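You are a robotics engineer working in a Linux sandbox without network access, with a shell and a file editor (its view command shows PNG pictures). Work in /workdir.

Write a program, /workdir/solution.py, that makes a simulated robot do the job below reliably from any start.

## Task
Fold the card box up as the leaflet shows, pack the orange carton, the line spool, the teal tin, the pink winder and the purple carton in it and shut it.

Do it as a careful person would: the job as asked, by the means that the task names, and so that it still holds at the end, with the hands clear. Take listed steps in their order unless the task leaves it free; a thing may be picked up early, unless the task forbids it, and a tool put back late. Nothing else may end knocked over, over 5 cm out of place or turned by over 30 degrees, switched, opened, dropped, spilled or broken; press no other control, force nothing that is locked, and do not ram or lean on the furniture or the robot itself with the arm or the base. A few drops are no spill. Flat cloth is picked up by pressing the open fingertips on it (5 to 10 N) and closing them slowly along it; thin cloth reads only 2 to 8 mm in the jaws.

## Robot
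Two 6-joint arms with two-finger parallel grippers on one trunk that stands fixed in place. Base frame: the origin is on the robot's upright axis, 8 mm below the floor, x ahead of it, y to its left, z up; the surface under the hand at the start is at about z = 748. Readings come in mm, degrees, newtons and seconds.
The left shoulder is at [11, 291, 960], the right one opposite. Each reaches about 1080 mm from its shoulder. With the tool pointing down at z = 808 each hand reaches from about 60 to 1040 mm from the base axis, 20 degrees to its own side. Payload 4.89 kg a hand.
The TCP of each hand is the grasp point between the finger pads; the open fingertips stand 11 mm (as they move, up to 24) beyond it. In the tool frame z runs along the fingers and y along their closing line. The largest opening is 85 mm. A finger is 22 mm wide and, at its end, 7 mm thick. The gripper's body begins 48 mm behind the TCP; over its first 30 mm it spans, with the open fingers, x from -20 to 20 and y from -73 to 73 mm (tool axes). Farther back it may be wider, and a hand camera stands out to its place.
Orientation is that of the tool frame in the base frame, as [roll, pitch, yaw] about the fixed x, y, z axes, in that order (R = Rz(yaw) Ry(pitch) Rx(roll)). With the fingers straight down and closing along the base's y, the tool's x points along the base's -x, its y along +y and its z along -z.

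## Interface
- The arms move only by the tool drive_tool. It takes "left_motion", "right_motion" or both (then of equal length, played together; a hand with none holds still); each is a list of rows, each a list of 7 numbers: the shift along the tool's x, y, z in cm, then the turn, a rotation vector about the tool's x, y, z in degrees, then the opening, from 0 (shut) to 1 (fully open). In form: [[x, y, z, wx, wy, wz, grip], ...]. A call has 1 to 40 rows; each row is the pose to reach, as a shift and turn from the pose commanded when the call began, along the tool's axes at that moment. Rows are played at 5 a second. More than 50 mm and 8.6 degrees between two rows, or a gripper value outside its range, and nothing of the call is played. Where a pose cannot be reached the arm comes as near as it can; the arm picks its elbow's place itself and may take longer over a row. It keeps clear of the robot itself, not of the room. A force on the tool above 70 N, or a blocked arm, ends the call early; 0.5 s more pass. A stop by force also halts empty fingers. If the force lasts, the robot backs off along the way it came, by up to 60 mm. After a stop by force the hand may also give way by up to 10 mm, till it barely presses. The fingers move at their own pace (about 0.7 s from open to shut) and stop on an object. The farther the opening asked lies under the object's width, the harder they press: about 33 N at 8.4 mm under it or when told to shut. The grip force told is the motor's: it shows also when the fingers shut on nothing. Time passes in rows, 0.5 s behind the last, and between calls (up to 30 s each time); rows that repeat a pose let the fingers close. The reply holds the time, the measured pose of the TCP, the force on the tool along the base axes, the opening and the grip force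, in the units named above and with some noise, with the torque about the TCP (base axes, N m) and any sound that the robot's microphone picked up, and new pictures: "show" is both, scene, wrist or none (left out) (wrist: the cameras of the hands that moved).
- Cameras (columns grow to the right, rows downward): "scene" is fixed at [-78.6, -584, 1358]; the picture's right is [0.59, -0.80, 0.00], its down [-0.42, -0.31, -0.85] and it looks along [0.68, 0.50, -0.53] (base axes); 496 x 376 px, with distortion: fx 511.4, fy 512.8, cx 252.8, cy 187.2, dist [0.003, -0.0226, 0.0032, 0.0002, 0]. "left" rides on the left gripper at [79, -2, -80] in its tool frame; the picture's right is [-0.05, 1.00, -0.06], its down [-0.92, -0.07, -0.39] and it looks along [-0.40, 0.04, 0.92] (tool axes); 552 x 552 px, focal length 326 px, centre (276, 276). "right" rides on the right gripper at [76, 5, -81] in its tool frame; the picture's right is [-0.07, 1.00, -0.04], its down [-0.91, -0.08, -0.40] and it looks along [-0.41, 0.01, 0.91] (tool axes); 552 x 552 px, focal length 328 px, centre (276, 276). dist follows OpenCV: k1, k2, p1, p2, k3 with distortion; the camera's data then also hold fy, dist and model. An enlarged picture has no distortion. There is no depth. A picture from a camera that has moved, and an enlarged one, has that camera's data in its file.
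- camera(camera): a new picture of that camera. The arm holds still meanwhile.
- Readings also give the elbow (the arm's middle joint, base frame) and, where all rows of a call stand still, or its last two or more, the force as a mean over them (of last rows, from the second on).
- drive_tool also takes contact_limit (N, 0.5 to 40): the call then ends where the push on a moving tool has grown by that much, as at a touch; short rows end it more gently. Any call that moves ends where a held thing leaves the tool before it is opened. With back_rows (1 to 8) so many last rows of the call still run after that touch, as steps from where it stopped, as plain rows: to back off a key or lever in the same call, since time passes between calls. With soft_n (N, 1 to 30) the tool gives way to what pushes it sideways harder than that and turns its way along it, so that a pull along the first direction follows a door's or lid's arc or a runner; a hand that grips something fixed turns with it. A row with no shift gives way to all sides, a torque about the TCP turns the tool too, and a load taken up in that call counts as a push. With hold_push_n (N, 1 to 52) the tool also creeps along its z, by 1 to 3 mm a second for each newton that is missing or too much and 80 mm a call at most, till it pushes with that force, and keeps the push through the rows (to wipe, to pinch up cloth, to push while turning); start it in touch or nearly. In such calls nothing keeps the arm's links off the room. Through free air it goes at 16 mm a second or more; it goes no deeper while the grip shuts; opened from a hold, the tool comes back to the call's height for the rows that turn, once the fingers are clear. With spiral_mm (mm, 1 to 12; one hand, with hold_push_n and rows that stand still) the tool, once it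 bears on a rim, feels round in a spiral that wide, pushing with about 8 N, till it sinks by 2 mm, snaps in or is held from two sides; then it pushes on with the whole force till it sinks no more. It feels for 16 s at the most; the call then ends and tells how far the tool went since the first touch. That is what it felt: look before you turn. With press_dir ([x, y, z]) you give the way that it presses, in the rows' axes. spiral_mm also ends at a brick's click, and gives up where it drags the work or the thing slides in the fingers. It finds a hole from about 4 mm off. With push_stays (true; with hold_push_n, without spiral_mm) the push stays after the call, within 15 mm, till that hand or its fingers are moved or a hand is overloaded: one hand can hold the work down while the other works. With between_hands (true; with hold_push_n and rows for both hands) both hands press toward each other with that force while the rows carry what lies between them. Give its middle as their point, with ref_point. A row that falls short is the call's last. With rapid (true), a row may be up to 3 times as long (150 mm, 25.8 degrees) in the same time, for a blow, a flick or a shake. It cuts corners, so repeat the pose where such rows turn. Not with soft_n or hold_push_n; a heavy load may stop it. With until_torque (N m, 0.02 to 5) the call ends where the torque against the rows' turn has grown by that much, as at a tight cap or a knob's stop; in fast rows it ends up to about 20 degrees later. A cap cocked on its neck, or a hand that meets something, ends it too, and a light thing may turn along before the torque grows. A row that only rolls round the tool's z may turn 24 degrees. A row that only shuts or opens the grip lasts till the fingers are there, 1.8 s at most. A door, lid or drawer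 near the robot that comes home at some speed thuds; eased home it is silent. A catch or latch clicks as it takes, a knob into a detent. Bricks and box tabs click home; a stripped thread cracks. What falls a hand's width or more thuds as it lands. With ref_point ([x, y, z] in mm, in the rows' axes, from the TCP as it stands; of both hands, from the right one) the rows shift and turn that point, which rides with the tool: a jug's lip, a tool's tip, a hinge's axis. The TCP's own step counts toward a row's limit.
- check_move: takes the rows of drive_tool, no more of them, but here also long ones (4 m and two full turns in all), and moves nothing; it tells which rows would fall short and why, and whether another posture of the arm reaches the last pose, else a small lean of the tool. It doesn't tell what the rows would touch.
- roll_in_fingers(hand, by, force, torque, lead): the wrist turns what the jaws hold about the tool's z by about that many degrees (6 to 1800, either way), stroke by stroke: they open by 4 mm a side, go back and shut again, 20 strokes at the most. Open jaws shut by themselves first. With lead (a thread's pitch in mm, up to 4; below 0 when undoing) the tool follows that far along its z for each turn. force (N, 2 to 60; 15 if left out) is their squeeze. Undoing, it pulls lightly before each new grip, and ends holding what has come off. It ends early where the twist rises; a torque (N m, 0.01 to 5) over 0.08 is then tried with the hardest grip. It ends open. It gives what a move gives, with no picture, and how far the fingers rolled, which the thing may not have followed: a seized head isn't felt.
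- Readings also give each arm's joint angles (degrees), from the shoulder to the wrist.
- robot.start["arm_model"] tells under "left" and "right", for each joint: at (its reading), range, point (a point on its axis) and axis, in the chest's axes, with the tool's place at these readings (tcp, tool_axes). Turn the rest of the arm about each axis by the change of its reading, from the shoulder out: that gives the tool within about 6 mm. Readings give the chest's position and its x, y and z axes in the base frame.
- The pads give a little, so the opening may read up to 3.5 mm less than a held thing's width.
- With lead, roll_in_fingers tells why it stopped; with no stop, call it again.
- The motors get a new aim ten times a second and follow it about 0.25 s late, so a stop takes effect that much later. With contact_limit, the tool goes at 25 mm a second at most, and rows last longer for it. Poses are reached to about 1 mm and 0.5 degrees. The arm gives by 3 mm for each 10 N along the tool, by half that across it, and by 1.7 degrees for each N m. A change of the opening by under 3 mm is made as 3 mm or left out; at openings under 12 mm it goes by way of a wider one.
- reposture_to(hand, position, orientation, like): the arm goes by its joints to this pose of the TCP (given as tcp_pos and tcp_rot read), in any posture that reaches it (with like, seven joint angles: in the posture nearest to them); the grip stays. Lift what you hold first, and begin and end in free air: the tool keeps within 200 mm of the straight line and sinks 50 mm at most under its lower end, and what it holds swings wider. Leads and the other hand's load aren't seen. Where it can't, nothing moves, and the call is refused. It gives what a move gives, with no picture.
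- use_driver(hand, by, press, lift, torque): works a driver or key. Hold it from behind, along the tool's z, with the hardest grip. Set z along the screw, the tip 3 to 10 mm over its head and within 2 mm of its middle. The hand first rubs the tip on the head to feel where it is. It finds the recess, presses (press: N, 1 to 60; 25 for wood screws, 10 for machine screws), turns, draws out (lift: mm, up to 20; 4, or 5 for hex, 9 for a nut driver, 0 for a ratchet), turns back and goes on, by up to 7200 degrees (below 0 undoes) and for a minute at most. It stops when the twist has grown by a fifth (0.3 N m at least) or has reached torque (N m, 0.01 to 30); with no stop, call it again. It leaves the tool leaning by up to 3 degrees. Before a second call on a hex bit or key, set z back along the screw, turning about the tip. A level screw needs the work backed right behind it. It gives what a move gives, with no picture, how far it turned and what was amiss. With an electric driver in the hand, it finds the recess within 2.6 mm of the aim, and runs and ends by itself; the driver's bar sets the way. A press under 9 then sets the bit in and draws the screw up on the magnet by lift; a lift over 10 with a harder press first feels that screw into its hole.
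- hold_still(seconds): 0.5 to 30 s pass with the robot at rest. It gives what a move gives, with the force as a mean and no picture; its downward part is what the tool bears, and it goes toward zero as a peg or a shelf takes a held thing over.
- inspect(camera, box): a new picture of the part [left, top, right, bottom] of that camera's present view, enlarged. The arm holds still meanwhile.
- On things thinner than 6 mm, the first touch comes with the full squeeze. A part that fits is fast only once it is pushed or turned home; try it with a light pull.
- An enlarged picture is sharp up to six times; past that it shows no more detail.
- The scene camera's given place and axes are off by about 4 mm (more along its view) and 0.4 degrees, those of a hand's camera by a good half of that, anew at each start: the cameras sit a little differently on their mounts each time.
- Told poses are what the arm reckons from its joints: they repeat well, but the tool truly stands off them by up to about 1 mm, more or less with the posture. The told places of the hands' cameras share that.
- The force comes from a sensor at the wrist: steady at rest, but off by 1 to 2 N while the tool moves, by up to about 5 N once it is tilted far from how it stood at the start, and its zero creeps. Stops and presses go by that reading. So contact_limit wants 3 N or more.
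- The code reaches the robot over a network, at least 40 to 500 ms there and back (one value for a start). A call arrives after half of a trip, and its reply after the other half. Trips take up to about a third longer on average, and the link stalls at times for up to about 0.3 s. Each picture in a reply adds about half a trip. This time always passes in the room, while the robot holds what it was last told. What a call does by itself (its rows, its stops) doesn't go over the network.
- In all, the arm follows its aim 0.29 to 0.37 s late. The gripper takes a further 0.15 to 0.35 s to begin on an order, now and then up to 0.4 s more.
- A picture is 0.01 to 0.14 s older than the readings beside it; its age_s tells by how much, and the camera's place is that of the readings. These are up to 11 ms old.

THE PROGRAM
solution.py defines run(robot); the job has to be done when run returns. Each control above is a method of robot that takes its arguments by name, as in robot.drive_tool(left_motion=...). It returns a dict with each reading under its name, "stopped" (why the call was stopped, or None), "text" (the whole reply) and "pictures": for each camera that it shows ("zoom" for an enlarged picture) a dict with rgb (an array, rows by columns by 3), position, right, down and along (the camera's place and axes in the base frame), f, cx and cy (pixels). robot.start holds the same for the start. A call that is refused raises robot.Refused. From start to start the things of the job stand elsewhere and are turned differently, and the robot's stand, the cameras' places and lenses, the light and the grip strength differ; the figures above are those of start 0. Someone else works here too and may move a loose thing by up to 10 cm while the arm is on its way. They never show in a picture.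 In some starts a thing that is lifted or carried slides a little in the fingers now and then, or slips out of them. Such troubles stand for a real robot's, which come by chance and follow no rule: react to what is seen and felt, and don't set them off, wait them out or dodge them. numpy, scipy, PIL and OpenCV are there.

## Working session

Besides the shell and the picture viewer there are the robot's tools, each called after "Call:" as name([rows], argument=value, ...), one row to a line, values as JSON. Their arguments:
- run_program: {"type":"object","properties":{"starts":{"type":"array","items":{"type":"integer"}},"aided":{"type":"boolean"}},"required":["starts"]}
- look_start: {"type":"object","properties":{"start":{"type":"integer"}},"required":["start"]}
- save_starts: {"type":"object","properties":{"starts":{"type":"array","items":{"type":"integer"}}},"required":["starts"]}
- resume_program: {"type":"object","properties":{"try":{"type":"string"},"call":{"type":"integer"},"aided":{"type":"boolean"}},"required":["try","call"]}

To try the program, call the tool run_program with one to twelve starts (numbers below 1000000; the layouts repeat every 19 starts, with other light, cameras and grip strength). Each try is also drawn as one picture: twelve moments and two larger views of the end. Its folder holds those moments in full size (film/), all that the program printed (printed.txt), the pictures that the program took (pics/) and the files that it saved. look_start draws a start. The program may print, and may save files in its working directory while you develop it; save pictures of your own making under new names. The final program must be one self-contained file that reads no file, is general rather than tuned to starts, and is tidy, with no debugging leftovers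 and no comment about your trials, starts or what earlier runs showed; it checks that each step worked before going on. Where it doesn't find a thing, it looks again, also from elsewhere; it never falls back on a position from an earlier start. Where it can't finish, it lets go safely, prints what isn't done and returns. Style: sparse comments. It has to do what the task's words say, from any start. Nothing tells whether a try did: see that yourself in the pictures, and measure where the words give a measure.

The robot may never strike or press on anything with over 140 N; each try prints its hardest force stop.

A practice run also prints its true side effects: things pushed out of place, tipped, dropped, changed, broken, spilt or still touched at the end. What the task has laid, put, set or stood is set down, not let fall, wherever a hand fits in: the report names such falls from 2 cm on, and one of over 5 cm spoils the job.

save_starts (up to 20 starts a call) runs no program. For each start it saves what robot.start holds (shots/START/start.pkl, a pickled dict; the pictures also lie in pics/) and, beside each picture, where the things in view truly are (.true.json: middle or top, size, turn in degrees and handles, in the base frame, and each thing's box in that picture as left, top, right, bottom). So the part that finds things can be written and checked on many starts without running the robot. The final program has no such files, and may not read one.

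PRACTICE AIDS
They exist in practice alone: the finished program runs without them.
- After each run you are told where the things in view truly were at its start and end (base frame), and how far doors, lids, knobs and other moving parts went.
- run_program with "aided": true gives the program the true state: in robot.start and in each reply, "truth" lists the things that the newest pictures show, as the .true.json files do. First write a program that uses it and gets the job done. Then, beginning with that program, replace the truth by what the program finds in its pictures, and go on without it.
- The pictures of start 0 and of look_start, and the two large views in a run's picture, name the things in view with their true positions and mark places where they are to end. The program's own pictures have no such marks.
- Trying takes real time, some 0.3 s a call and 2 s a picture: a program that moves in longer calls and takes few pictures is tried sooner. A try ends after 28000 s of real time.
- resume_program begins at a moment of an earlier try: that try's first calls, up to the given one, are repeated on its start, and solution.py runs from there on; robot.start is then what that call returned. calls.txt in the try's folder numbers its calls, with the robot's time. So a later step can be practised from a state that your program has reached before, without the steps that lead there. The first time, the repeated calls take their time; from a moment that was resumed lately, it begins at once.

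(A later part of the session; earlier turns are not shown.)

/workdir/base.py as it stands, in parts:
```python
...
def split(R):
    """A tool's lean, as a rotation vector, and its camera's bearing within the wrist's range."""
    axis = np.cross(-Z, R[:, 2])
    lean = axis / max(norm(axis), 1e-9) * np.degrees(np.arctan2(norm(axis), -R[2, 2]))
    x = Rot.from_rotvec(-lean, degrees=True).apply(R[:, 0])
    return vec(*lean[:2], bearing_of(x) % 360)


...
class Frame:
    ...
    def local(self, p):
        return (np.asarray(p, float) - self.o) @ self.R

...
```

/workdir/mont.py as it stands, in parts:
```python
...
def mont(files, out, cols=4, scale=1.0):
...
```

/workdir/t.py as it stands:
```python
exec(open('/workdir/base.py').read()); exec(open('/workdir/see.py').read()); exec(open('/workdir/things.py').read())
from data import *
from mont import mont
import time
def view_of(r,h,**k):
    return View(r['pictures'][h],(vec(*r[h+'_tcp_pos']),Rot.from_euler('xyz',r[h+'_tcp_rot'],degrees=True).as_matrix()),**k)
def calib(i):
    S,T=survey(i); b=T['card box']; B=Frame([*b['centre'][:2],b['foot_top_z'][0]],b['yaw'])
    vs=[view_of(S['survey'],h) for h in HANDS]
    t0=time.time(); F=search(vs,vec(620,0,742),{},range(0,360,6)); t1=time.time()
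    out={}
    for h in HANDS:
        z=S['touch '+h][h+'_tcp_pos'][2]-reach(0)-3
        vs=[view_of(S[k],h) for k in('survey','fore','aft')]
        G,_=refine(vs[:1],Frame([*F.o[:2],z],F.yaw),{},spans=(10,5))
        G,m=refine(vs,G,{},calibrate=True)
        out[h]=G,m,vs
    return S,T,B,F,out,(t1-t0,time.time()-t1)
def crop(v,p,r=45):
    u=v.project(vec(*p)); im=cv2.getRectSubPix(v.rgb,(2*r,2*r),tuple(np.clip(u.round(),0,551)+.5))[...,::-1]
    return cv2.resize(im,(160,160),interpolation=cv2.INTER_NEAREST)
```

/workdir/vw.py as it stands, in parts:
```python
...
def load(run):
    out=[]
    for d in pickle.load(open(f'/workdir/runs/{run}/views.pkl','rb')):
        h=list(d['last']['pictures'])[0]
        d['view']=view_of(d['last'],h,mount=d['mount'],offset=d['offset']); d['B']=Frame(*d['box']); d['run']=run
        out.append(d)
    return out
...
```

```bash
cd /workdir && cat dev.py vw.py ed.py; cat fa.py
```

```text
# ---- development harness ----
import pickle, sys, base64, zlib, time, traceback
TR = {}; NC = [0]; VIEWS = []; JOB = [None]
def log(*a):
    with open("log.txt", "a") as f: print(*a, file=f)
def upd(r):
    seen = {}
    for t in r.get("truth", []):
        TR[t["name"]] = t; seen[t["name"]] = t
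    return seen
def short(n):
    return "".join(w[0] for w in n.split()[2:]).upper() if n != "card box lid" else "LID"
def L(a, d=0): return ",".join("%.*f" % (d, x) for x in a)
def angles(seen): return " ".join("%s=%d" % (short(n), t["now"]) for n, t in sorted(seen.items()) if "now" in t and abs(t["now"]) >= 1)
class Spy:
    def __init__(self, robot):
        self.r = robot; self.start = robot.start; self.Refused = robot.Refused
    def __getattr__(self, name):
        f = getattr(self.r, name)
        def call(**kw):
            fr = sys._getframe(1); names = []
            while fr and fr.f_code.co_name not in ("attempt", "run", "spied"):
                if fr.f_code.co_name not in ("drive", "move"): names.append(fr.f_code.co_name)
                fr = fr.f_back
            if names and names[0] in SHOW and name == "drive_tool": kw.setdefault("show", SHOW[names[0]])
            try: r = f(**kw)
            finally: NC[0] += 1
            j = JOB[0]; j.last = r; seen = upd(r)
            B = j.box or Frame([0, 0, 742], 0)
            s = "%d t%.0f %s" % (NC[0], r["time"], "<".join(names[:3]))
            for h in HANDS:
                if h + "_motion" in kw or norm(j.force(h)) > 6:
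                    s += " %s[%s] F[%s] w%.1f/%.0f" % (h[0].upper() if h + "_motion" in kw else h[0], L(B.local(j.fingertip(h)), 1), L(j.force(h) @ B.R), j.width(h), r[h + "_finger_force"])
            if names and names[0] == 'prise': s += ' lean ' + L(split(B.R.T @ j.pose('left' if 'left_motion' in kw else 'right')[1])[:2], 1)
            if seen and r.get("pictures"):
                s += " | " + angles(seen)
                if "card box" in seen:
                    b = seen["card box"]; s += " box[%s] %.1f tilt%d" % (L(B.local(b["centre"])), wrap(b["yaw"] - B.yaw), b["tilt"])
            if r["stopped"] and "blocked" in r["stopped"]: s += " " + " ".join("%s tcp[%s] elbow[%s] q[%s]" % (h, L(r[h + "_tcp_pos"]), L(r[h + "_elbow"]), L(r[h + "_joint angles"])) for h in HANDS if h + "_joint angles" in r)
            log(s)
            ex = [l for l in r["text"].split("\n") if not l.startswith(("time", "left_", "right_", "chest", "left joints", "right joints", "taken")) and "of its own" not in l and not l.startswith("stops so far")]
            if ex: log("   !", " / ".join(ex).replace("; the commanded pose now lies on the row's line, as far along as the tool got", "").replace("the force on the tool changed by as much as was asked", "touch"))
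            return r
        return call
SHOW = {}
_fit = Bench.fit_box
def fit_box(self, view, frame, *a):
    pre = dict(self.folds)
    ok = _fit(self, view, frame, *a)
    b = TR.get("card box")
    VIEWS.append(dict(call=NC[0], last=self.last, mount=view.mount, offset=view.offset.copy(), guess=(frame.o.copy(), frame.yaw), box=(self.box.o.copy(), self.box.yaw), folds=pre, truth=dict(TR), ok=ok))
    log("   fit", ok, "like %.2f/%.2f" % (likeness([view], self.box, self.folds, LID), likeness([view], self.box, self.folds)), "at", L(self.box.o), "%.0f" % self.box.yaw, "back %.0f" % self.folds.get("back", 0), "err " + L([*self.box.local(b["centre"])[:2], wrap(b["yaw"] - self.box.yaw)], 1) if b else "")
    return ok
Bench.fit_box = fit_box
_fa = fold_angle
def fold_angle(view, frame, folds, name):
    a = _fa(view, frame, folds, name); log("   angle", name, a); return a
_ft = find_things
def find_things(views, z):
    f = _ft(views, z); j = JOB[0]; seen = {t["name"]: t for t in j.last.get("truth", [])}
    if len(views) == 1 and "back" in j.folds and z > j.table + 2:
        log("   things", " ".join("%s[%s]" % (n[:4], L(j.box.local(t["centre"])) + (" y%d" % wrap(t["yaw"] - j.box.yaw, 90) if n not in (SPOOL, TIN) else "") + (" TILT%d" % t["tilt"] if t["tilt"] else "") + (" e" + L((f[n].foot - t["centre"]) @ j.box.R[:, :2]) if n in f else " unseen")) for n, t in seen.items() if n in SIZES and abs(j.box.local(t["centre"])[:2]).max() < 100))
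    return f
_fs = fit_solid; SOLIDS = []
def fit_solid(views, name, near, scale):
    t = _fs(views, name, near, scale); j = JOB[0]; T = TR.get(SPOOL if name == LINE else name)
    SOLIDS.append(dict(call=NC[0], views=[v.__dict__ for v in views], name=name, near=near, scale=scale, truth=T, table=j.table, box=(j.box.o.copy(), j.box.yaw)))
    pickle.dump(SOLIDS, open("solids.pkl", "wb"))
    log("   solid", name, "true", T and (L(j.box.local(T["centre"])), T["tilt"]), "fit", t and (L(j.box.local(t.middle)), round(np.degrees(np.arccos(abs(t.axes[2, 2])))), "doubt %.2f" % t.doubt))
    return t
_carry = Bench.carry; DROPS = []
def carry(self, grip, *spots, **options):
    if DROPS and options.get("show") and self.held[0] == DROPS[0][0]:
        _, x, y, z, lean, *cam = DROPS.pop(0); h = grip.hand; assert abs(lean) <= 55 and z >= 45; grip = grip._replace(R=tool(*cam)) if cam else grip
        _carry(self, grip, *spots[:-1], self.box.point([x, y, 0])); R = grip.R @ rot(Y, lean); w = self.cmd[h][2]
        self.move(h, tip(self.box.point([x, y, z + 25]), grip.R, w), tip(self.box.point([x, y, z + 25]), R, w), tip(self.box.point([x, y, z]), R, w), step=5, contact_limit=8)
        self.move(h, tip(self.box.point([x, y, z]), R, w + 20), wait=3)
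        self.move(h, tip(self.box.point([x, y, 120]), R, w + 20), tip(self.box.point([x, y, 120]), grip.R, w + 20))
        MISSES[0] -= 1
        raise Missed("test drop")
    return _carry(self, grip, *spots, **options)
Bench.carry = carry
_attempt = Bench.attempt
def attempt(self, step, *args):
    def spied(*a):
        try: return step(*a)
        except (Missed, self.robot.Refused) as e:
            log("   MISSED", NC[0], step.__name__, a, e); MISSES[0] += 1
            if MISSES[0] > MAXMISS: raise SystemError("too many")
            raise
    return _attempt(self, spied, *args)
Bench.attempt = attempt
MISSES = [0]; MAXMISS = 3; STATE = []; STOP = 99
def run(robot):
    robot = Spy(robot); upd(robot.start)
    job = JOB[0] = Job(robot)
    first = 0
    if STATE:
        first, NC[0], d, tr = min([pickle.loads(zlib.decompress(base64.b64decode(s))) for s in STATE], key=lambda s: sum(norm(s[2]["cmd"][h][0] - job.cmd[h][0]) for h in HANDS)); TR.update(tr)
        d["box"] = Frame(*d["box"]); d["things"] = {t[0]: Thing(*t) for t in d["things"]}
        d["spots"] = grid(d["spots"], 520, 520, 5); d["room"] = d["room"].astype(float)
        job.__dict__.update(d)
        if "scales" not in d: job.scales = {n: t.scale for n, t in job.things.items()}
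    try:
        for k, (name, *step) in list(enumerate(job.steps()))[first:STOP]:
            log("== step", k, name, "call", NC[0])
            if k:
                d = {a: b for a, b in job.__dict__.items() if a not in ("robot", "last", "sight")}
                d.update(box=(job.box.o, job.box.yaw), things=[(t.name, t.foot, t.yaw, t.scale) for t in job.things.values()], spots=job.spots[104, 104], room=np.uint8(np.minimum(job.room, 255)))
                pickle.dump((k, NC[0], d, TR), open("state%d.pkl" % k, "wb"))
            job.attempt(*step)
            if not k: log("   centre", L(job.centre), "blank", L(job.box.point(BLANK_MIDDLE)), "offset", job.offset[LEFT][2], list(job.things))
        print("finished")
    except Exception as e:
        print("ENDED in step", k, repr(e)[:100]); log("ENDED", "" if isinstance(e, (SystemError, Missed)) else traceback.format_exc())
    print("t=%.0f" % job.last["time"], angles(TR))
    pickle.dump(VIEWS, open("views.pkl", "wb"))
from t import *
import glob,sys
def load(run):
    out=[]
    for d in pickle.load(open(f'/workdir/runs/{run}/views.pkl','rb')):
        h=list(d['last']['pictures'])[0]
        d['view']=view_of(d['last'],h,mount=d['mount'],offset=d['offset']); d['B']=Frame(*d['box']); d['run']=run
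        out.append(d)
    return out
def cut(d,p=(0,30,0),r=150,s=1.3):
    v=d['view']; u=v.project(d['B'].point(p)); im=cv2.getRectSubPix(v.rgb,(2*r,2*r),tuple(np.clip(u.round(),0,551)+.5))[...,::-1]
    im=cv2.resize(im,None,fx=s,fy=s,interpolation=cv2.INTER_CUBIC); cv2.putText(im,'%s %d'%(d['run'],d['call']),(3,14),0,.45,(0,255,255),1)
    return im
if __name__=='__main__':
    ims=[]
    for a in sys.argv[1:]:
        run,cs=a.split(':'); D=load(run)
        for c in cs.split(','): ims.append(cut(min(D,key=lambda d:abs(d['call']-int(c))),r=190,s=1))
    mont(ims,'v/a.png',min(3,len(ims)),1)
def sub(f, a, b, n=1):
    s = open('/workdir/' + f).read()
    assert s.count(a) >= 1, ('missing', f, a[:60])
    assert n != 1 or s.count(a) == 1, ('ambiguous', f, a[:60])
    open('/workdir/' + f, 'w').write(s.replace(a, b))
def method(f, name, new):
    """Replace a function or method by new text."""
    import re
    s = open('/workdir/' + f).read()
    m = re.search(r'^( *)def %s\(' % name, s, re.M); ind = m.group(1)
    e = re.search(r'\n+(?= {0,%d}\S)' % len(ind), s[m.end():])
    end = m.end() + e.start() if e else len(s.rstrip())
    open('/workdir/' + f, 'w').write(s[:m.start()] + new.strip('\n') + s[end:])
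from vw import *
TN={"side":"%s side","back ear":"%s back ear","front ear":"%s front ear","wing":"%s lid wing"}
def tname(n): return "card box "+({"flap":"lid flap","back":"back wall","lid":"lid"}[n] if isinstance(n,str) else TN[n[0]]%("right" if n[1]>0 else "left"))
if __name__=='__main__':
  for run in sys.argv[1:]:
    for d in load(run)[::2]:
        if not d['ok']: continue
        f=dict(d['folds']); s='%d'%d['call']; seen={t['name']:t for t in d['last']['truth']}
        for n in [(k,s) for k in ("side","back ear","front ear") for s in (1,-1)]:
            a,m=fold_angle(d['view'],d['B'],f,n); f[n]=a
            t=seen.get(tname(n))
            s+=' | %4d %4s %.2f'%(a,'%d'%t['now'] if t else '?',m)
        print(s)
```

```bash
cd /workdir && python3 vw.py 057_start1905:220,229,237 057_start1907:241,250,258
```

```text
(no output)
```

View /workdir/v/a.png

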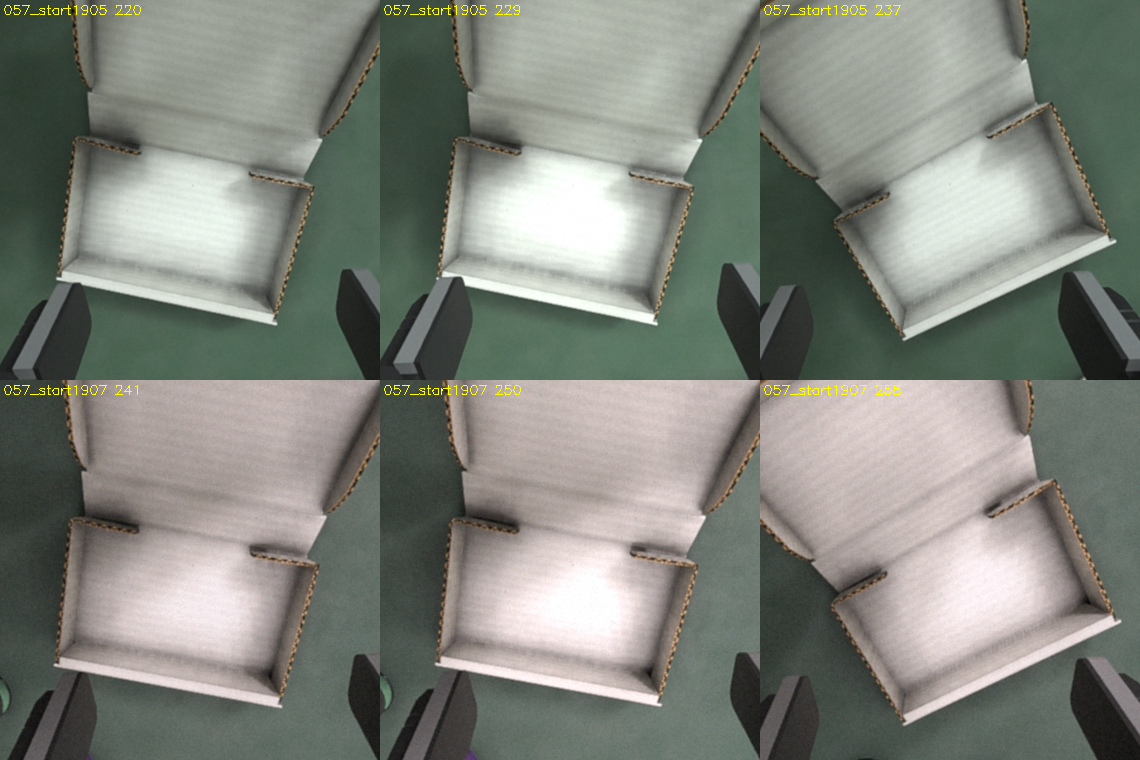

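```bash
cd /workdir && cat > ff.py <<'E'
from vw import *
ims=[]
for a in sys.argv[1:]:
    run,cs=a.split(':'); D=load(run)
    for c in cs.split(','):
        d=min(D,key=lambda d:abs(d['call']-int(c))); v=d['view']
        im=v.rgb[...,::-1].copy(); cv2.putText(im,'%s %d'%(run,d['call']),(3,540),0,.5,(0,255,255),1); ims.append(cv2.resize(im,None,fx=.7,fy=.7))
        print(run,c,d['B'].local(v.eye).round(), d['B'].o.round(), d['folds'].get('back'))
mont(ims,'v/a.png',3,1)
E
python3 ff.py 057_start1905:220,229,237 057_start1907:241,250,258
```

```text
057_start1905 220 [  1.  75. 316.] [771. -95. 730.] 34.90486190759022
057_start1905 229 [  0.  78. 315.] [773. -97. 730.] 34.11258834918753
057_start1905 237 [  2.  78. 315.] [775. -99. 730.] 34.171776529053325
057_start1907 241 [ -5.  78. 312.] [789. -54. 736.] 35.8892990244612
057_start1907 250 [ -5.  81. 314.] [791. -56. 736.] 34.878972128942145
057_start1907 258 [ -2.  84. 313.] [792. -58. 736.] 34.837448437780544
```

View /workdir/v/a.png

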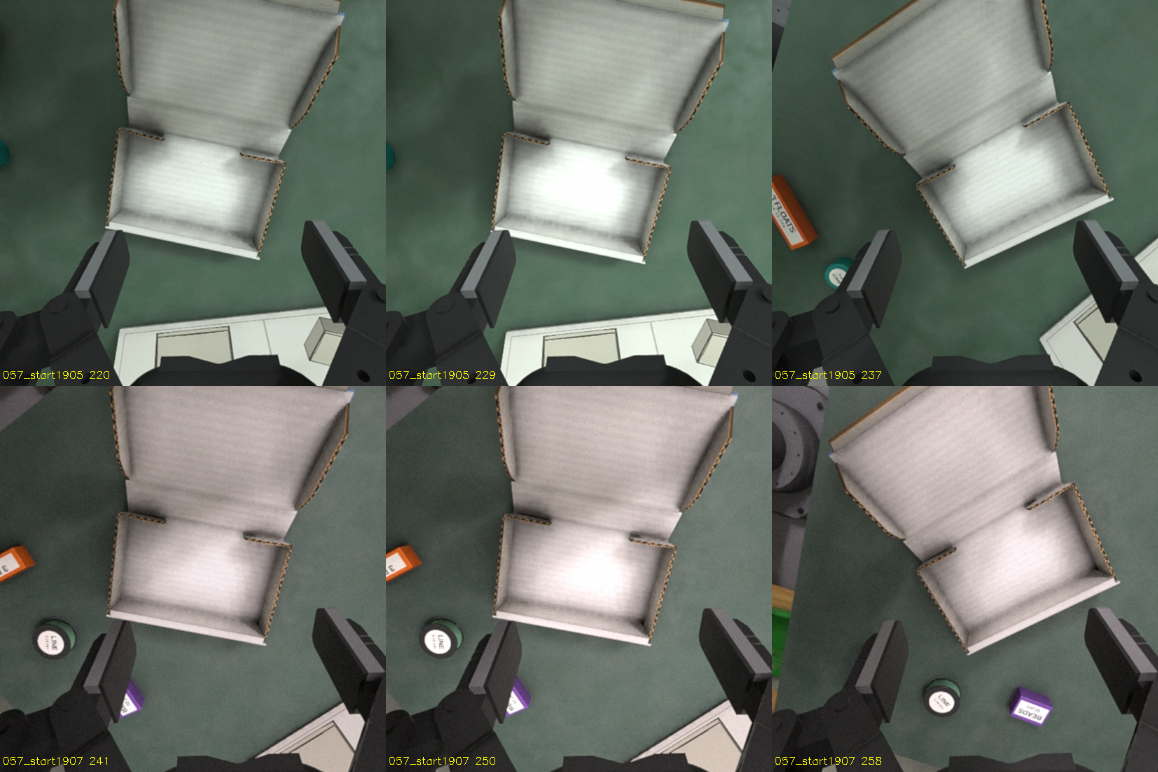

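```bash
cd /workdir && ls runs | tail -30 | tr '\n' ' '; for r in runs/057_*; do echo; echo $r; grep -E "== step 1[2-6]|grasp<|MISSED" $r/log.txt | grep -v "lower<" | sed -E 's/F\[[^]]*\] //; s/[LR]\[[^]]*\] //; s/ t[0-9]+ / /; s/<put_in<pack//; s/<put_in//' | tr '\n' ';' | sed 's/== step/\n/g'; done
```

```text
052_start111 052_start112 052_start113 052_start114 052_start115 052_start116 052_start117 052_start118 052_start4021 052_start512345 052_start77310 053_start115 054_start106 054_start109 054_start117 055_start117 056_start1900 056_start1901 056_start1902 056_start1903 056_start1904 056_start1905 056_start1906 056_start1907 056_start1908 056_start1909 057_start1901 057_start1902 057_start1905 057_start1907 
runs/057_start1901
15 grasp<set_aside w65.3/0;17 grasp<set_aside w44.4/8;18 grasp<set_aside w43.9/22;27 grasp<set_aside w71.3/0;29 grasp<set_aside w51.6/19;37 grasp<set_aside w41.3/0;39 grasp<set_aside w21.1/18;47 grasp<set_aside w64.3/0;49 grasp<set_aside w44.9/18;58 grasp<set_aside w46.3/0;60 grasp<set_aside w25.7/8;61 grasp<set_aside w25.2/23;
 12 pack the orange carton call 261;264 grasp w45.1/0;266 grasp w25.7/9;267 grasp w25.2/22;
 13 pack the line spool call 274;277 grasp w71.3/0;279 grasp w51.6/19;
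 14 pack the teal tin call 286;288 grasp w65.3/0;290 grasp w44.4/18;
 15 pack the pink winder call 302;304 grasp w41.3/0;306 grasp w21.1/18;
 16 pack the purple carton call 313;322 grasp w64.3/0;324 grasp w44.4/9;325 grasp w43.9/22;
runs/057_start1902
14 grasp<set_aside w72.5/0;16 grasp<set_aside w52.5/21;
 12 pack the orange carton call 214;217 grasp w46.4/0;219 grasp w26.0/9;220 grasp w23.9/22;
 13 pack the line spool call 227;229 grasp w72.5/0;231 grasp w52.5/17;
 14 pack the teal tin call 238;241 grasp w61.9/0;243 grasp w42.0/22;
 15 pack the pink winder call 255;257 grasp w39.3/0;259 grasp w19.5/17;
 16 pack the purple carton call 266;268 grasp w65.1/0;270 grasp w43.7/7;271 grasp w42.8/26;
runs/057_start1905
15 grasp<set_aside w38.8/0;17 grasp<set_aside w18.8/18;25 grasp<set_aside w64.4/0;27 grasp<set_aside w44.0/6;28 grasp<set_aside w43.2/18;   MISSED 220 fold_flap () the lid's flap does not stay in;   MISSED 225 fold_flap () the wall is not in the fingers;   MISSED 233 fold_flap () the wall is not in the fingers;
 12 pack the orange carton call 254;256 grasp w47.2/0;258 grasp w26.4/6;259 grasp w26.4/17;
 13 pack the line spool call 266;268 grasp w66.4/0;270 grasp w45.6/17;
 14 pack the teal tin call 277;279 grasp w60.4/0;281 grasp w39.6/18;
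 15 pack the pink winder call 293;296 grasp w38.0/0;298 grasp w18.8/18;
 16 pack the purple carton call 305;307 grasp w64.0/0;309 grasp w43.6/6;310 grasp w43.2/18;
runs/057_start1907
15 grasp<set_aside w70.3/0;17 grasp<set_aside w50.4/17;25 grasp<set_aside w67.2/0;27 grasp<set_aside w45.9/8;28 grasp<set_aside w45.1/29;37 grasp<set_aside w40.3/0;39 grasp<set_aside w20.4/19;48 grasp<set_aside w47.3/0;50 grasp<set_aside w26.3/10;51 grasp<set_aside w25.5/28;   MISSED 241 fold_flap () the lid's flap does not stay in;   MISSED 246 fold_flap () the wall is not in the fingers;   MISSED 254 fold_flap () the wall is not in the fingers;   MISSED 268 fold_flap () the lid's flap does not stay in;
 12 pack the orange carton call 286;288 grasp w47.3/0;290 grasp w26.0/8;291 grasp w25.2/29;
 13 pack the line spool call 298;300 grasp w70.0/0;302 grasp w50.4/17;
 14 pack the teal tin call 309;312 grasp w60.5/0;314 grasp w40.0/18;
 15 pack the pink winder call 326;328 grasp w40.0/0;330 grasp w20.4/19;
 16 pack the purple carton call 337;340 grasp w65.2/0;342 grasp w45.6/16;
```

```bash
cd /workdir && ls runs/056_start1902; cat runs/056_start1902/printed.txt; tail -5 runs/056_start1902/calls.txt | cut -c1-300; ls runs/056_start1902/pics | tail -60 | tr '\n' ' '
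```

```text
calls.txt
film
film.png
pics
printed.txt
solution.py
Setback: stopped in row 1 (right hand): the held thing left the tool; the commanded pose is now the measured one.
Setback: stopped in row 4 (right hand): the held thing left the tool; the commanded pose is now the measured one.
Setback: stopped in row 6 (right hand): the arm was blocked (forearm on something outside); the commanded pose is now the measured one.
The box is folded, packed and shut.
338 1023.2 s drive_tool
339 1025.3 s drive_tool
340 1028.0 s drive_tool
341 1030.8 s drive_tool
342 1037.0 s drive_tool
286_left.json 286_left.png 289_right.json 289_right.png 294_right.json 294_right.png 299_right.json 299_right.png 305_right.json 305_right.png 306_right.json 306_right.png 311_right.json 311_right.png 316_right.json 316_right.png 317_right.json 317_right.png 326_left.json 326_left.png 328_right.json 328_right.png 329_right.json 329_right.png 330_right.json 330_right.png 331_right.json 331_right.png 332_right.json 332_right.png 340_left.json 340_left.png 342_right.json 342_right.png 343_right.json 343_right.png 344_right.json 344_right.png 345_right.json 345_right.png 347_left.json 347_left.png 350_right.json 350_right.png 351_right.json 351_right.png 352_right.json 352_right.png 353_right.json 353_right.png 354_right.json 354_right.png 360_right.json 360_right.png 365_right.json 365_right.png 374_left.json 374_left.png 396_left.json 396_left.png 
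```

```bash
cd /workdir && cat sheet.py; python3 sheet.py runs/056_start1902 305 365 280; sed -n 265,312p runs/056_start1902/calls.txt | tr '\n' ';' | sed 's/drive_tool//g'
```

```text
import sys,glob,cv2,numpy as np
d,a,b=sys.argv[1],int(sys.argv[2]),int(sys.argv[3]); s=int(sys.argv[4]) if len(sys.argv)>4 else 276; n=1660//s
ims=[]
for f in sorted(glob.glob(f'runs/{d}/pics/*.png')):
    k=f.split('/')[-1]
    if a<=int(k[:3])<=b:
        im=cv2.resize(cv2.imread(f),(s,s),interpolation=cv2.INTER_AREA); cv2.putText(im,k[:5],(4,16),0,0.55,(0,255,255),1); ims.append(im)
n=min(n,len(ims))
while len(ims)%n: ims.append(0*ims[0])
cv2.imwrite('v/a.png',np.vstack([np.hstack(ims[i:i+n]) for i in range(0,len(ims),n)]))
265 797.4 s ;266 800.5 s ;267 805.7 s ;268 807.9 s ;269 810.4 s ;270 813.0 s ;271 814.1 s ;272 816.2 s ;273 819.5 s ;274 824.3 s ;275 827.4 s ;276 831.2 s ;277 834.4 s ;278 836.8 s ;279 839.1 s ;280 841.5 s ;281 845.4 s ;282 847.6 s ;283 850.1 s ;284 852.5 s ;285 854.6 s ;286 858.4 s ;287 863.1 s ;288 867.3 s ;289 872.1 s ;290 876.2 s ;291 878.6 s ;292 881.0 s ;293 883.9 s ;294 888.2 s ;295 893.3 s ;296 899.1 s ;297 904.2 s ;298 906.6 s ;299 908.9 s ;300 911.3 s ;301 914.0 s ;302 916.2 s ;303 918.7 s ;304 920.5 s ;305 922.6 s ;306 924.1 s ;307 931.9 s ;308 933.3 s ;309 937.2 s ;310 939.0 s ;311 940.9 s ;312 946.8 s ;Traceback (most recent call last):
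  File "/workdir/sheet.py", line 9, in <module>
    while len(ims)%n: ims.append(0*ims[0])
          ~~~~~~~~^~
ZeroDivisionError: integer modulo by zero
```

View /workdir/v/a.png

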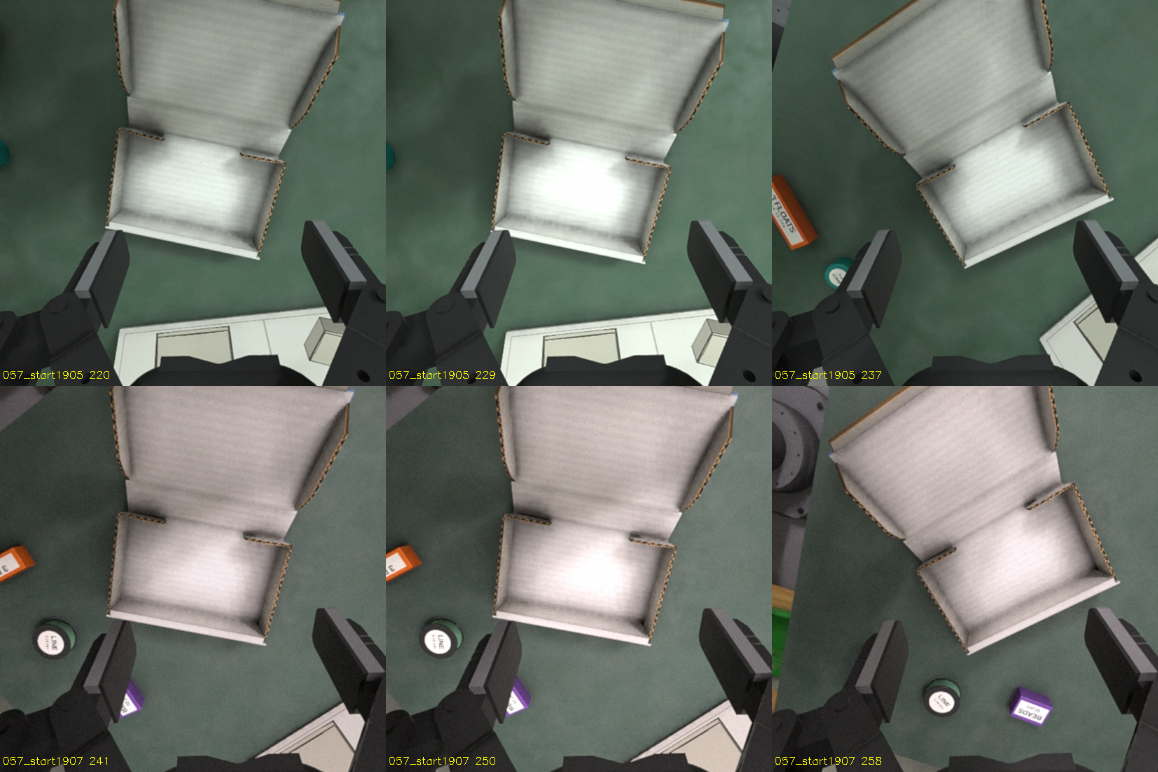

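```bash
cd /workdir && python3 sheet.py 056_start1902 316 365 260
```

```text
(no output)
```

View /workdir/v/a.png

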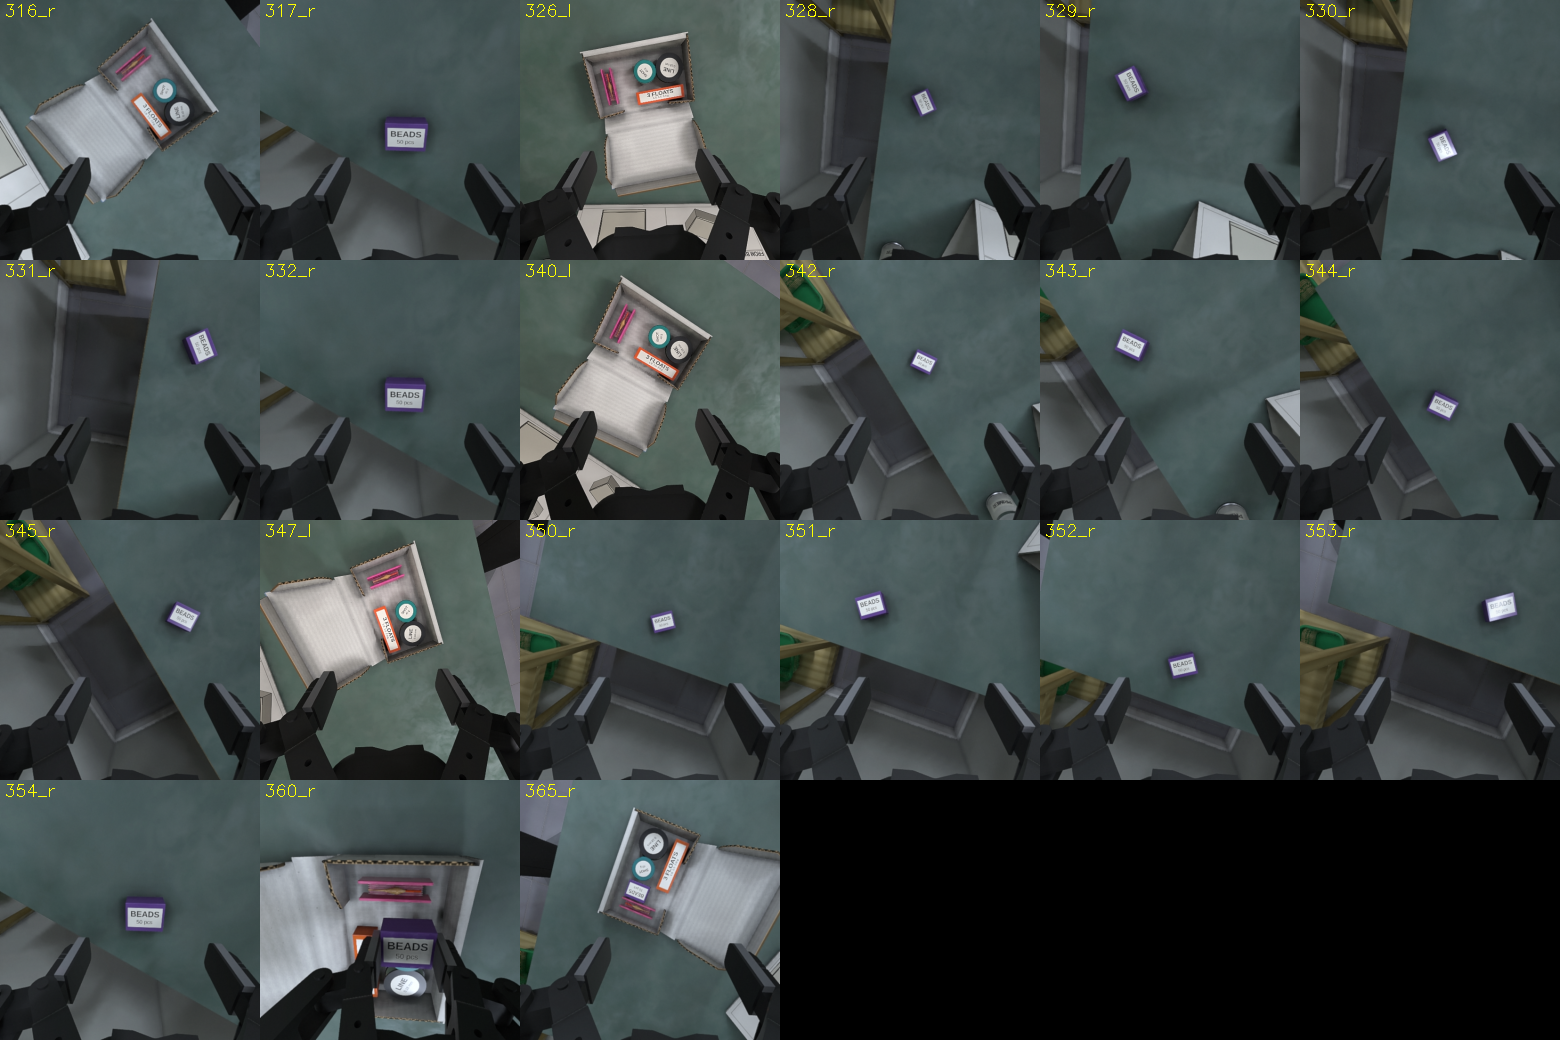

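```bash
cd /workdir && cat runs/056_start1902/pics/317_right.json | head -c 700; echo; head -3 runs/056_start1902/calls.txt; sed -n 255,312p runs/056_start1902/calls.txt | awk '{printf "%s:%.1f ", $1, $2-p; p=$2}'; echo; grep -n "step 16" -A16 runs/057_start1902/log.txt | cut -c1-150
```

```text
{"position": [573.4, -200.9, 909.3], "right": [0.8063, 0.5882, -0.0638], "down": [0.5581, -0.7205, 0.4117], "along": [0.1962, -0.3675, -0.9091], "f": 329.3, "cx": 276.0, "cy": 276.0, "age_s": 0.026}
1 3.8 s drive_tool
2 7.5 s drive_tool
3 11.1 s drive_tool
255:771.9 256:4.1 257:2.9 258:2.5 259:2.3 260:1.6 261:3.3 262:1.4 263:3.7 264:1.8 265:1.9 266:3.1 267:5.2 268:2.2 269:2.5 270:2.6 271:1.1 272:2.1 273:3.3 274:4.8 275:3.1 276:3.8 277:3.2 278:2.4 279:2.3 280:2.4 281:3.9 282:2.2 283:2.5 284:2.4 285:2.1 286:3.8 287:4.7 288:4.2 289:4.8 290:4.1 291:2.4 292:2.4 293:2.9 294:4.3 295:5.1 296:5.8 297:5.1 298:2.4 299:2.3 300:2.4 301:2.7 302:2.2 303:2.5 304:1.8 305:2.1 306:1.5 307:7.8 308:1.4 309:3.9 310:1.8 311:1.9 312:5.9 
349:== step 16 pack the purple carton call 266
350-267 t806 travel<look<hover R[351.0,93.5,76.4] F[0,0,1] w85.3/0 | LBE=95 LFE=89 LLW=93 LS=89 LF=63 RBE=93 RFE=89 RLW=93 RS=92 box[1,2,2] 0.2 tilt0
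351-   things oran[-31,35,14 y0 unseen] line[-55,-9,13 unseen] teal[-8,-10,15 unseen] pink[63,3,13 y0 unseen]
352-268 t808 grasp<put_in<pack R[350.8,94.5,44.7] F[-0,0,1] w65.1/0
353-269 t811 lower<grasp<put_in R[350.8,94.6,6.7] F[0,1,1] w65.1/0
354-270 t813 grasp<put_in<pack R[350.7,94.9,7.0] F[-0,0,0] w43.7/7
355-271 t815 grasp<put_in<pack R[350.7,94.8,7.9] F[-0,1,0] w42.8/26
356-272 t817 carry<carry<grasp R[350.7,94.9,54.4] F[-0,1,0] w42.8/25
357-273 t824 carry<carry<put_in R[33.8,-10.7,56.3] F[0,0,0] w42.8/25 | BW=34 FW=89 IW=91 LBE=95 LFE=89 RBE=93 RFE=89 RS=92 WT=87 box[1,2,2] 0.2 tilt0
358-   things oran[-31,35,14 y0 unseen] line[-55,-9,13 unseen] teal[-8,-10,15 unseen] pink[63,3,13 y0 unseen] purp[34,-10,61 y0 e-2,-0]
359-274 t826 set_down<put_in<pack R[34.2,-8.1,48.5] F[-0,0,0] w42.8/25
360-275 t830 set_down<put_in<pack R[33.9,-8.3,10.0] F[0,1,1] w42.8/25
361-   ! stopped in row 14 (right hand): touch
362-276 t832 set_down<put_in<pack R[33.7,-8.2,10.0] F[-0,0,0] w48.7/0
363-277 t834 set_down<put_in<pack R[34.7,-9.5,62.9] F[-0,0,0] w48.7/0
364-278 t837 travel<look<look_down R[-39.6,61.2,202.8] F[1,0,0] w85.3/0 | BW=34 LBE=95 LLW=93 LS=89 LF=63 RBE=93 RLW=93 WT=87 box[1,2,2] 0.2 tilt0
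365-   fit True like 0.67/0.69 at 535,95,743 269 back 32 err 1.1,1.9,0.2
```

```bash
cd /workdir && cat > solution.py <<'E'
def run(robot):
    r = robot.start
    print(r["stopped"], {k: r[k] for k in ("right_tcp_pos", "right_gripper_width", "right_finger_force", "right_contact_force")})
    r = robot.hold_still(seconds=1)
    print({k: r[k] for k in ("right_gripper_width", "right_finger_force", "right_elbow", "right_joint angles") if k in r})
E
```

```text
(no output)
```

Call:
resume_program(try="056_start1902", call=270)

```text
start 1902: the program ran to its end; ended at 815 s after 1 calls; force stops 0; side effects: the hand isn't clear of set stops; picture: runs/058_start1902/film.png
truly, at the start (base frame, mm): card box middle [559.0, 77.0, 745.0], turned -70.0 degrees; orange carton middle [646.0, 365.0, 754.0], turned -136.0 degrees; card box inside top [560.0, 77.0, 747.0], turned -70.0 degrees; line spool middle [520.0, 253.0, 753.0], turned -148.0 degrees; teal tin middle [509.0, -148.0, 755.0], turned -113.0 degrees; purple carton middle [622.0, -258.0, 754.0], turned 36.0 degrees; card box left back ear middle [594.0, 207.0, 745.0], turned to 0.0 degrees (shut 90.0, open 0.0); card box left side middle [521.0, 181.0, 745.0], turned to 0.0 degrees (shut 90.0, open 0.0); card box left lid wing middle [669.0, 223.0, 745.0], turned to 0.0 degrees (shut 90.0, open 0.0); card box left front ear middle [447.0, 154.0, 745.0], turned to 0.0 degrees (shut 90.0, open 0.0); card box back wall middle [632.0, 103.0, 745.0], turned to -0.0 degrees (shut 90.0, open 0.0); card box lid middle [701.0, 128.0, 745.0], turned to -0.0 degrees (shut 90.0, open 0.0); card box front wall middle [485.0, 50.0, 745.0], turned to -0.0 degrees (shut 90.0, open 0.0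); card box lid flap middle [765.0, 151.0, 745.0], turned to 0.0 degrees (shut 90.0, open 0.0); card box wall top middle [464.0, 42.0, 745.0], turned to -0.0 degrees (shut 90.0, open 0.0); card box inner wall middle [443.0, 35.0, 745.0], turned to 0.0 degrees (shut 90.0, open 0.0)
truly, at the end (base frame, mm): card box middle [536.0, 94.0, 745.0], turned -90.0 degrees; orange carton middle [570.0, 126.0, 757.0], turned 89.0 degrees; card box inside top [538.0, 94.0, 747.0], turned -90.0 degrees; line spool middle [524.0, 151.0, 756.0], turned -114.0 degrees; purple carton middle [623.0, -258.0, 754.0], turned 36.0 degrees; card box left lid wing middle [665.0, 180.0, 811.0], turned to 92.2 degrees (shut 90.0, open 0.0); card box left side middle [537.0, 186.0, 764.0], turned to 89.5 degrees (shut 90.0, open 0.0); card box right lid wing middle [665.0, 7.0, 811.0], turned to 93.4 degrees (shut 90.0, open 0.0); card box left back ear middle [590.0, 164.0, 764.0], turned to 94.8 degrees (shut 90.0, open 0.0); card box right side middle [536.0, 3.0, 764.0], turned to 92.0 degrees (shut 90.0, open 0.0); card box right back ear middle [590.0, 25.0, 763.0], turned to 94.2 degrees (shut 90.0, open 0.0); card box left front ear middle [481.0, 162.0, 764.0], turned to 89.5 degrees (shut 90.0, open 0.0); card box lid flap middle [713.0, 93.0, 843.0], turned to 64.3 degrees (shut 90.0, open 0.0); card box lid middle [671.0, 93.0, 798.0], turned to -0.0 degrees (shut 90.0, open 0.0); card box wall top middle [480.0, 94.0, 784.0], turned to 87.4 degrees (shut 90.0, open 0.0); card box back wall middle [611.0, 94.0, 756.0], turned to 34.9 degrees (shut 90.0, open 0.0)
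truly, parts that move: card box left back ear turns from 90 (shut) to 0 (open) degrees: 0 at the start, -69.1 to 169.8 on the way, 94.8 at the end; card box left side turns from 90 (shut) to 0 (open) degrees: 0 at the start, 0 to 157.5 on the way, 89.5 at the end; card box left lid wing turns from 90 (shut) to 0 (open) degrees: 0 at the start, 0 to 160.2 on the way, 92.2 at the end; card box left front ear turns from 90 (shut) to 0 (open) degrees: 0 at the start, -69.2 to 168.2 on the way, 89.5 at the end; card box back wall turns from 90 (shut) to 0 (open) degrees: -0 at the start, -0.1 to 84.9 on the way, 34.9 at the end; card box lid turns from 90 (shut) to 0 (open) degrees: -0 at the start, -0.1 to 2.1 on the way, -0 at the end; card box front wall turns from 90 (shut) to 0 (open) degrees: -0 at the start, -0 to 91.7 on the way, 89.2 at the end; card box lid flap turns from 90 (shut) to 0 (open) degrees: 0 at the start, 0 to 127.5 on the way, 64.3 at the end
None {'right_tcp_pos': [622.8, -258.0, 772.0], 'right_gripper_width': 40.7, 'right_finger_force': 18.2, 'right_contact_force': [0.9, -0.2, 0.7]}
{'right_gripper_width': 42.4, 'right_finger_force': 0.0, 'right_elbow': [284.2, -402.1, 1320.9], 'right_joint angles': [2.7, 32.0, 0.0, 109.5, 141.5, 89.7, 56.5]}
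```

```bash
cd /workdir && cat > solution.py <<'E'
def run(robot):
    def show(tag, r):
        print(tag, "t%.1f w%.1f/%.1f" % (r["time"], r["right_gripper_width"], r["right_finger_force"]), r["stopped"] or "", end="; ")
    def grip(w, rows=4, holds=3, z=0):
        show("\nask %.1f" % w, robot.drive_tool(right_motion=[[0, 0, z, 0, 0, 0, w / 85]] * rows))
        for _ in range(holds):
            show("", robot.hold_still(seconds=0.5))
    show("start", robot.start)
    print([(t["name"], t["size"]) for t in robot.camera(camera="right").get("truth", []) if "carton" in t["name"]])
    w0 = robot.start["right_gripper_width"] - 20
    grip(w0 + 3, z=-0.46, holds=1)
    grip(w0, holds=1)
    grip(w0 - 3, holds=5)
    grip(w0 + 10, holds=1)
    grip(w0 - 3, holds=5)
    grip(w0 + 20, holds=1)
    grip(w0 - 3, holds=5)
    grip(w0 + 10, holds=1)
E
```

```text
(no output)
```

Call:
resume_program(try="056_start1902", call=269, aided=true)

```text
start 1902: the program ran to its end; ended at 854 s after 29 calls; force stops 0; side effects: the hand isn't clear of set stops; picture: runs/059_start1902/film.png
truly, at the start (base frame, mm): card box middle [559.0, 77.0, 745.0], turned -70.0 degrees; orange carton middle [646.0, 365.0, 754.0], turned -136.0 degrees; card box inside top [560.0, 77.0, 747.0], turned -70.0 degrees; line spool middle [520.0, 253.0, 753.0], turned -148.0 degrees; teal tin middle [509.0, -148.0, 755.0], turned -113.0 degrees; purple carton middle [622.0, -258.0, 754.0], turned 36.0 degrees; card box left back ear middle [594.0, 207.0, 745.0], turned to 0.0 degrees (shut 90.0, open 0.0); card box left side middle [521.0, 181.0, 745.0], turned to 0.0 degrees (shut 90.0, open 0.0); card box left lid wing middle [669.0, 223.0, 745.0],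 turned to 0.0 degrees (shut 90.0, open 0.0); card box left front ear middle [447.0, 154.0, 745.0], turned to 0.0 degrees (shut 90.0, open 0.0); card box back wall middle [632.0, 103.0, 745.0], turned to -0.0 degrees (shut 90.0, open 0.0); card box lid middle [701.0, 128.0, 745.0], turned to -0.0 degrees (shut 90.0, open 0.0); card box front wall middle [485.0, 50.0, 745.0], turned to -0.0 degrees (shut 90.0, open 0.0); card box lid flap middle [765.0, 151.0, 745.0], turned to 0.0 degrees (shut 90.0, open 0.0); card box wall top middle [464.0, 42.0, 745.0], turned to -0.0 degrees (shut 90.0, open 0.0); card box inner wall middle [443.0, 35.0, 745.0], turned to 0.0 degrees (shut 90.0, open 0.0)
truly, at the end (base frame, mm): card box middle [536.0, 94.0, 745.0], turned -90.0 degrees; orange carton middle [570.0, 126.0, 757.0], turned 89.0 degrees; card box inside top [538.0, 94.0, 747.0], turned -90.0 degrees; line spool middle [524.0, 151.0, 756.0], turned -114.0 degrees; purple carton middle [623.0, -258.0, 754.0], turned 36.0 degrees; card box left lid wing middle [665.0, 180.0, 811.0], turned to 92.2 degrees (shut 90.0, open 0.0); card box left side middle [537.0, 186.0, 764.0], turned to 89.5 degrees (shut 90.0, open 0.0); card box right lid wing middle [665.0, 7.0, 811.0], turned to 93.4 degrees (shut 90.0, open 0.0); card box left back ear middle [590.0, 164.0, 764.0], turned to 94.8 degrees (shut 90.0, open 0.0); card box right side middle [536.0, 3.0, 764.0], turned to 92.0 degrees (shut 90.0, open 0.0); card box right back ear middle [590.0, 25.0, 763.0], turned to 94.2 degrees (shut 90.0, open 0.0); card box left front ear middle [481.0, 162.0, 764.0], turned to 89.5 degrees (shut 90.0, open 0.0); card box lid flap middle [713.0, 93.0, 843.0], turned to 64.3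 degrees (shut 90.0, open 0.0); card box lid middle [671.0, 93.0, 798.0], turned to -0.0 degrees (shut 90.0, open 0.0); card box wall top middle [480.0, 94.0, 784.0], turned to 87.4 degrees (shut 90.0, open 0.0); card box back wall middle [611.0, 94.0, 756.0], turned to 34.9 degrees (shut 90.0, open 0.0)
truly, parts that move: card box left back ear turns from 90 (shut) to 0 (open) degrees: 0 at the start, -69.1 to 169.8 on the way, 94.8 at the end; card box left side turns from 90 (shut) to 0 (open) degrees: 0 at the start, 0 to 157.5 on the way, 89.5 at the end; card box left lid wing turns from 90 (shut) to 0 (open) degrees: 0 at the start, 0 to 160.2 on the way, 92.2 at the end; card box left front ear turns from 90 (shut) to 0 (open) degrees: 0 at the start, -69.2 to 168.2 on the way, 89.5 at the end; card box back wall turns from 90 (shut) to 0 (open) degrees: -0 at the start, -0.1 to 84.9 on the way, 34.9 at the end; card box lid turns from 90 (shut) to 0 (open) degrees: -0 at the start, -0.1 to 2.1 on the way, -0 at the end; card box front wall turns from 90 (shut) to 0 (open) degrees: -0 at the start, -0 to 91.7 on the way, 89.2 at the end; card box lid flap turns from 90 (shut) to 0 (open) degrees: 0 at the start, 0 to 127.5 on the way, 64.3 at the end
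start t810.4 w65.1/0.1 ; [('orange carton', [94.0, 27.0, 20.0]), ('purple carton', [44.0, 32.0, 21.0])]

ask 48.1 t812.7 w48.3/0.2 ;  t814.1 w48.3/0.0 ; 
ask 45.1 t815.8 w45.1/0.1 ;  t817.2 w45.1/0.0 ; 
ask 42.1 t819.0 w43.7/4.0 ;  t820.3 w43.7/3.5 ;  t821.7 w43.7/3.9 ;  t823.1 w43.7/4.2 ;  t824.4 w43.7/4.1 ;  t825.8 w43.7/3.8 ; 
ask 55.1 t827.7 w55.2/0.0 ;  t829.1 w55.2/0.2 ; 
ask 42.1 t831.2 w43.7/3.6 ;  t832.6 w43.7/3.7 ;  t834.0 w43.7/4.0 ;  t835.3 w43.7/4.1 ;  t836.7 w43.7/4.0 ;  t838.0 w43.7/4.3 ; 
ask 65.1 t840.4 w65.1/0.1 ;  t841.7 w65.1/0.0 ; 
ask 42.1 t843.9 w43.7/4.8 ;  t845.2 w43.7/4.0 ;  t846.6 w43.7/4.4 ;  t847.9 w43.7/4.0 ;  t849.3 w43.7/3.9 ;  t850.7 w43.7/4.4 ; 
ask 55.1 t852.8 w55.2/0.0 ;  t854.2 w55.2/0.1 ;
```

```bash
cd /workdir && cat > solution.py <<'E'
def run(robot):
    def show(tag, r):
        print(tag, "t%.1f w%.1f/%.1f" % (r["time"], r["right_gripper_width"], r["right_finger_force"]), r["stopped"] or "", end="; ")
    def grip(w, rows=4, holds=3, z=0):
        show("\nask %.1f" % w, robot.drive_tool(right_motion=[[0, 0, z, 0, 0, 0, w / 85]] * rows))
        for _ in range(holds):
            show("", robot.hold_still(seconds=0.5))
    show("start", robot.start)
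    print(robot.start["text"][-300:])
    print([(t["name"], t["size"]) for t in robot.camera(camera="right").get("truth", []) if "carton" in t["name"]])
    robot.inspect(camera="right", box=[170, 330, 390, 550])
    w0 = 45.1
    grip(w0 + 10, holds=1)
    robot.inspect(camera="right", box=[170, 330, 390, 550])
    grip(w0 - 3, holds=2)
    grip(w0 - 6, holds=2)
    grip(w0 + 10, holds=1)
E
```

```text
(no output)
```

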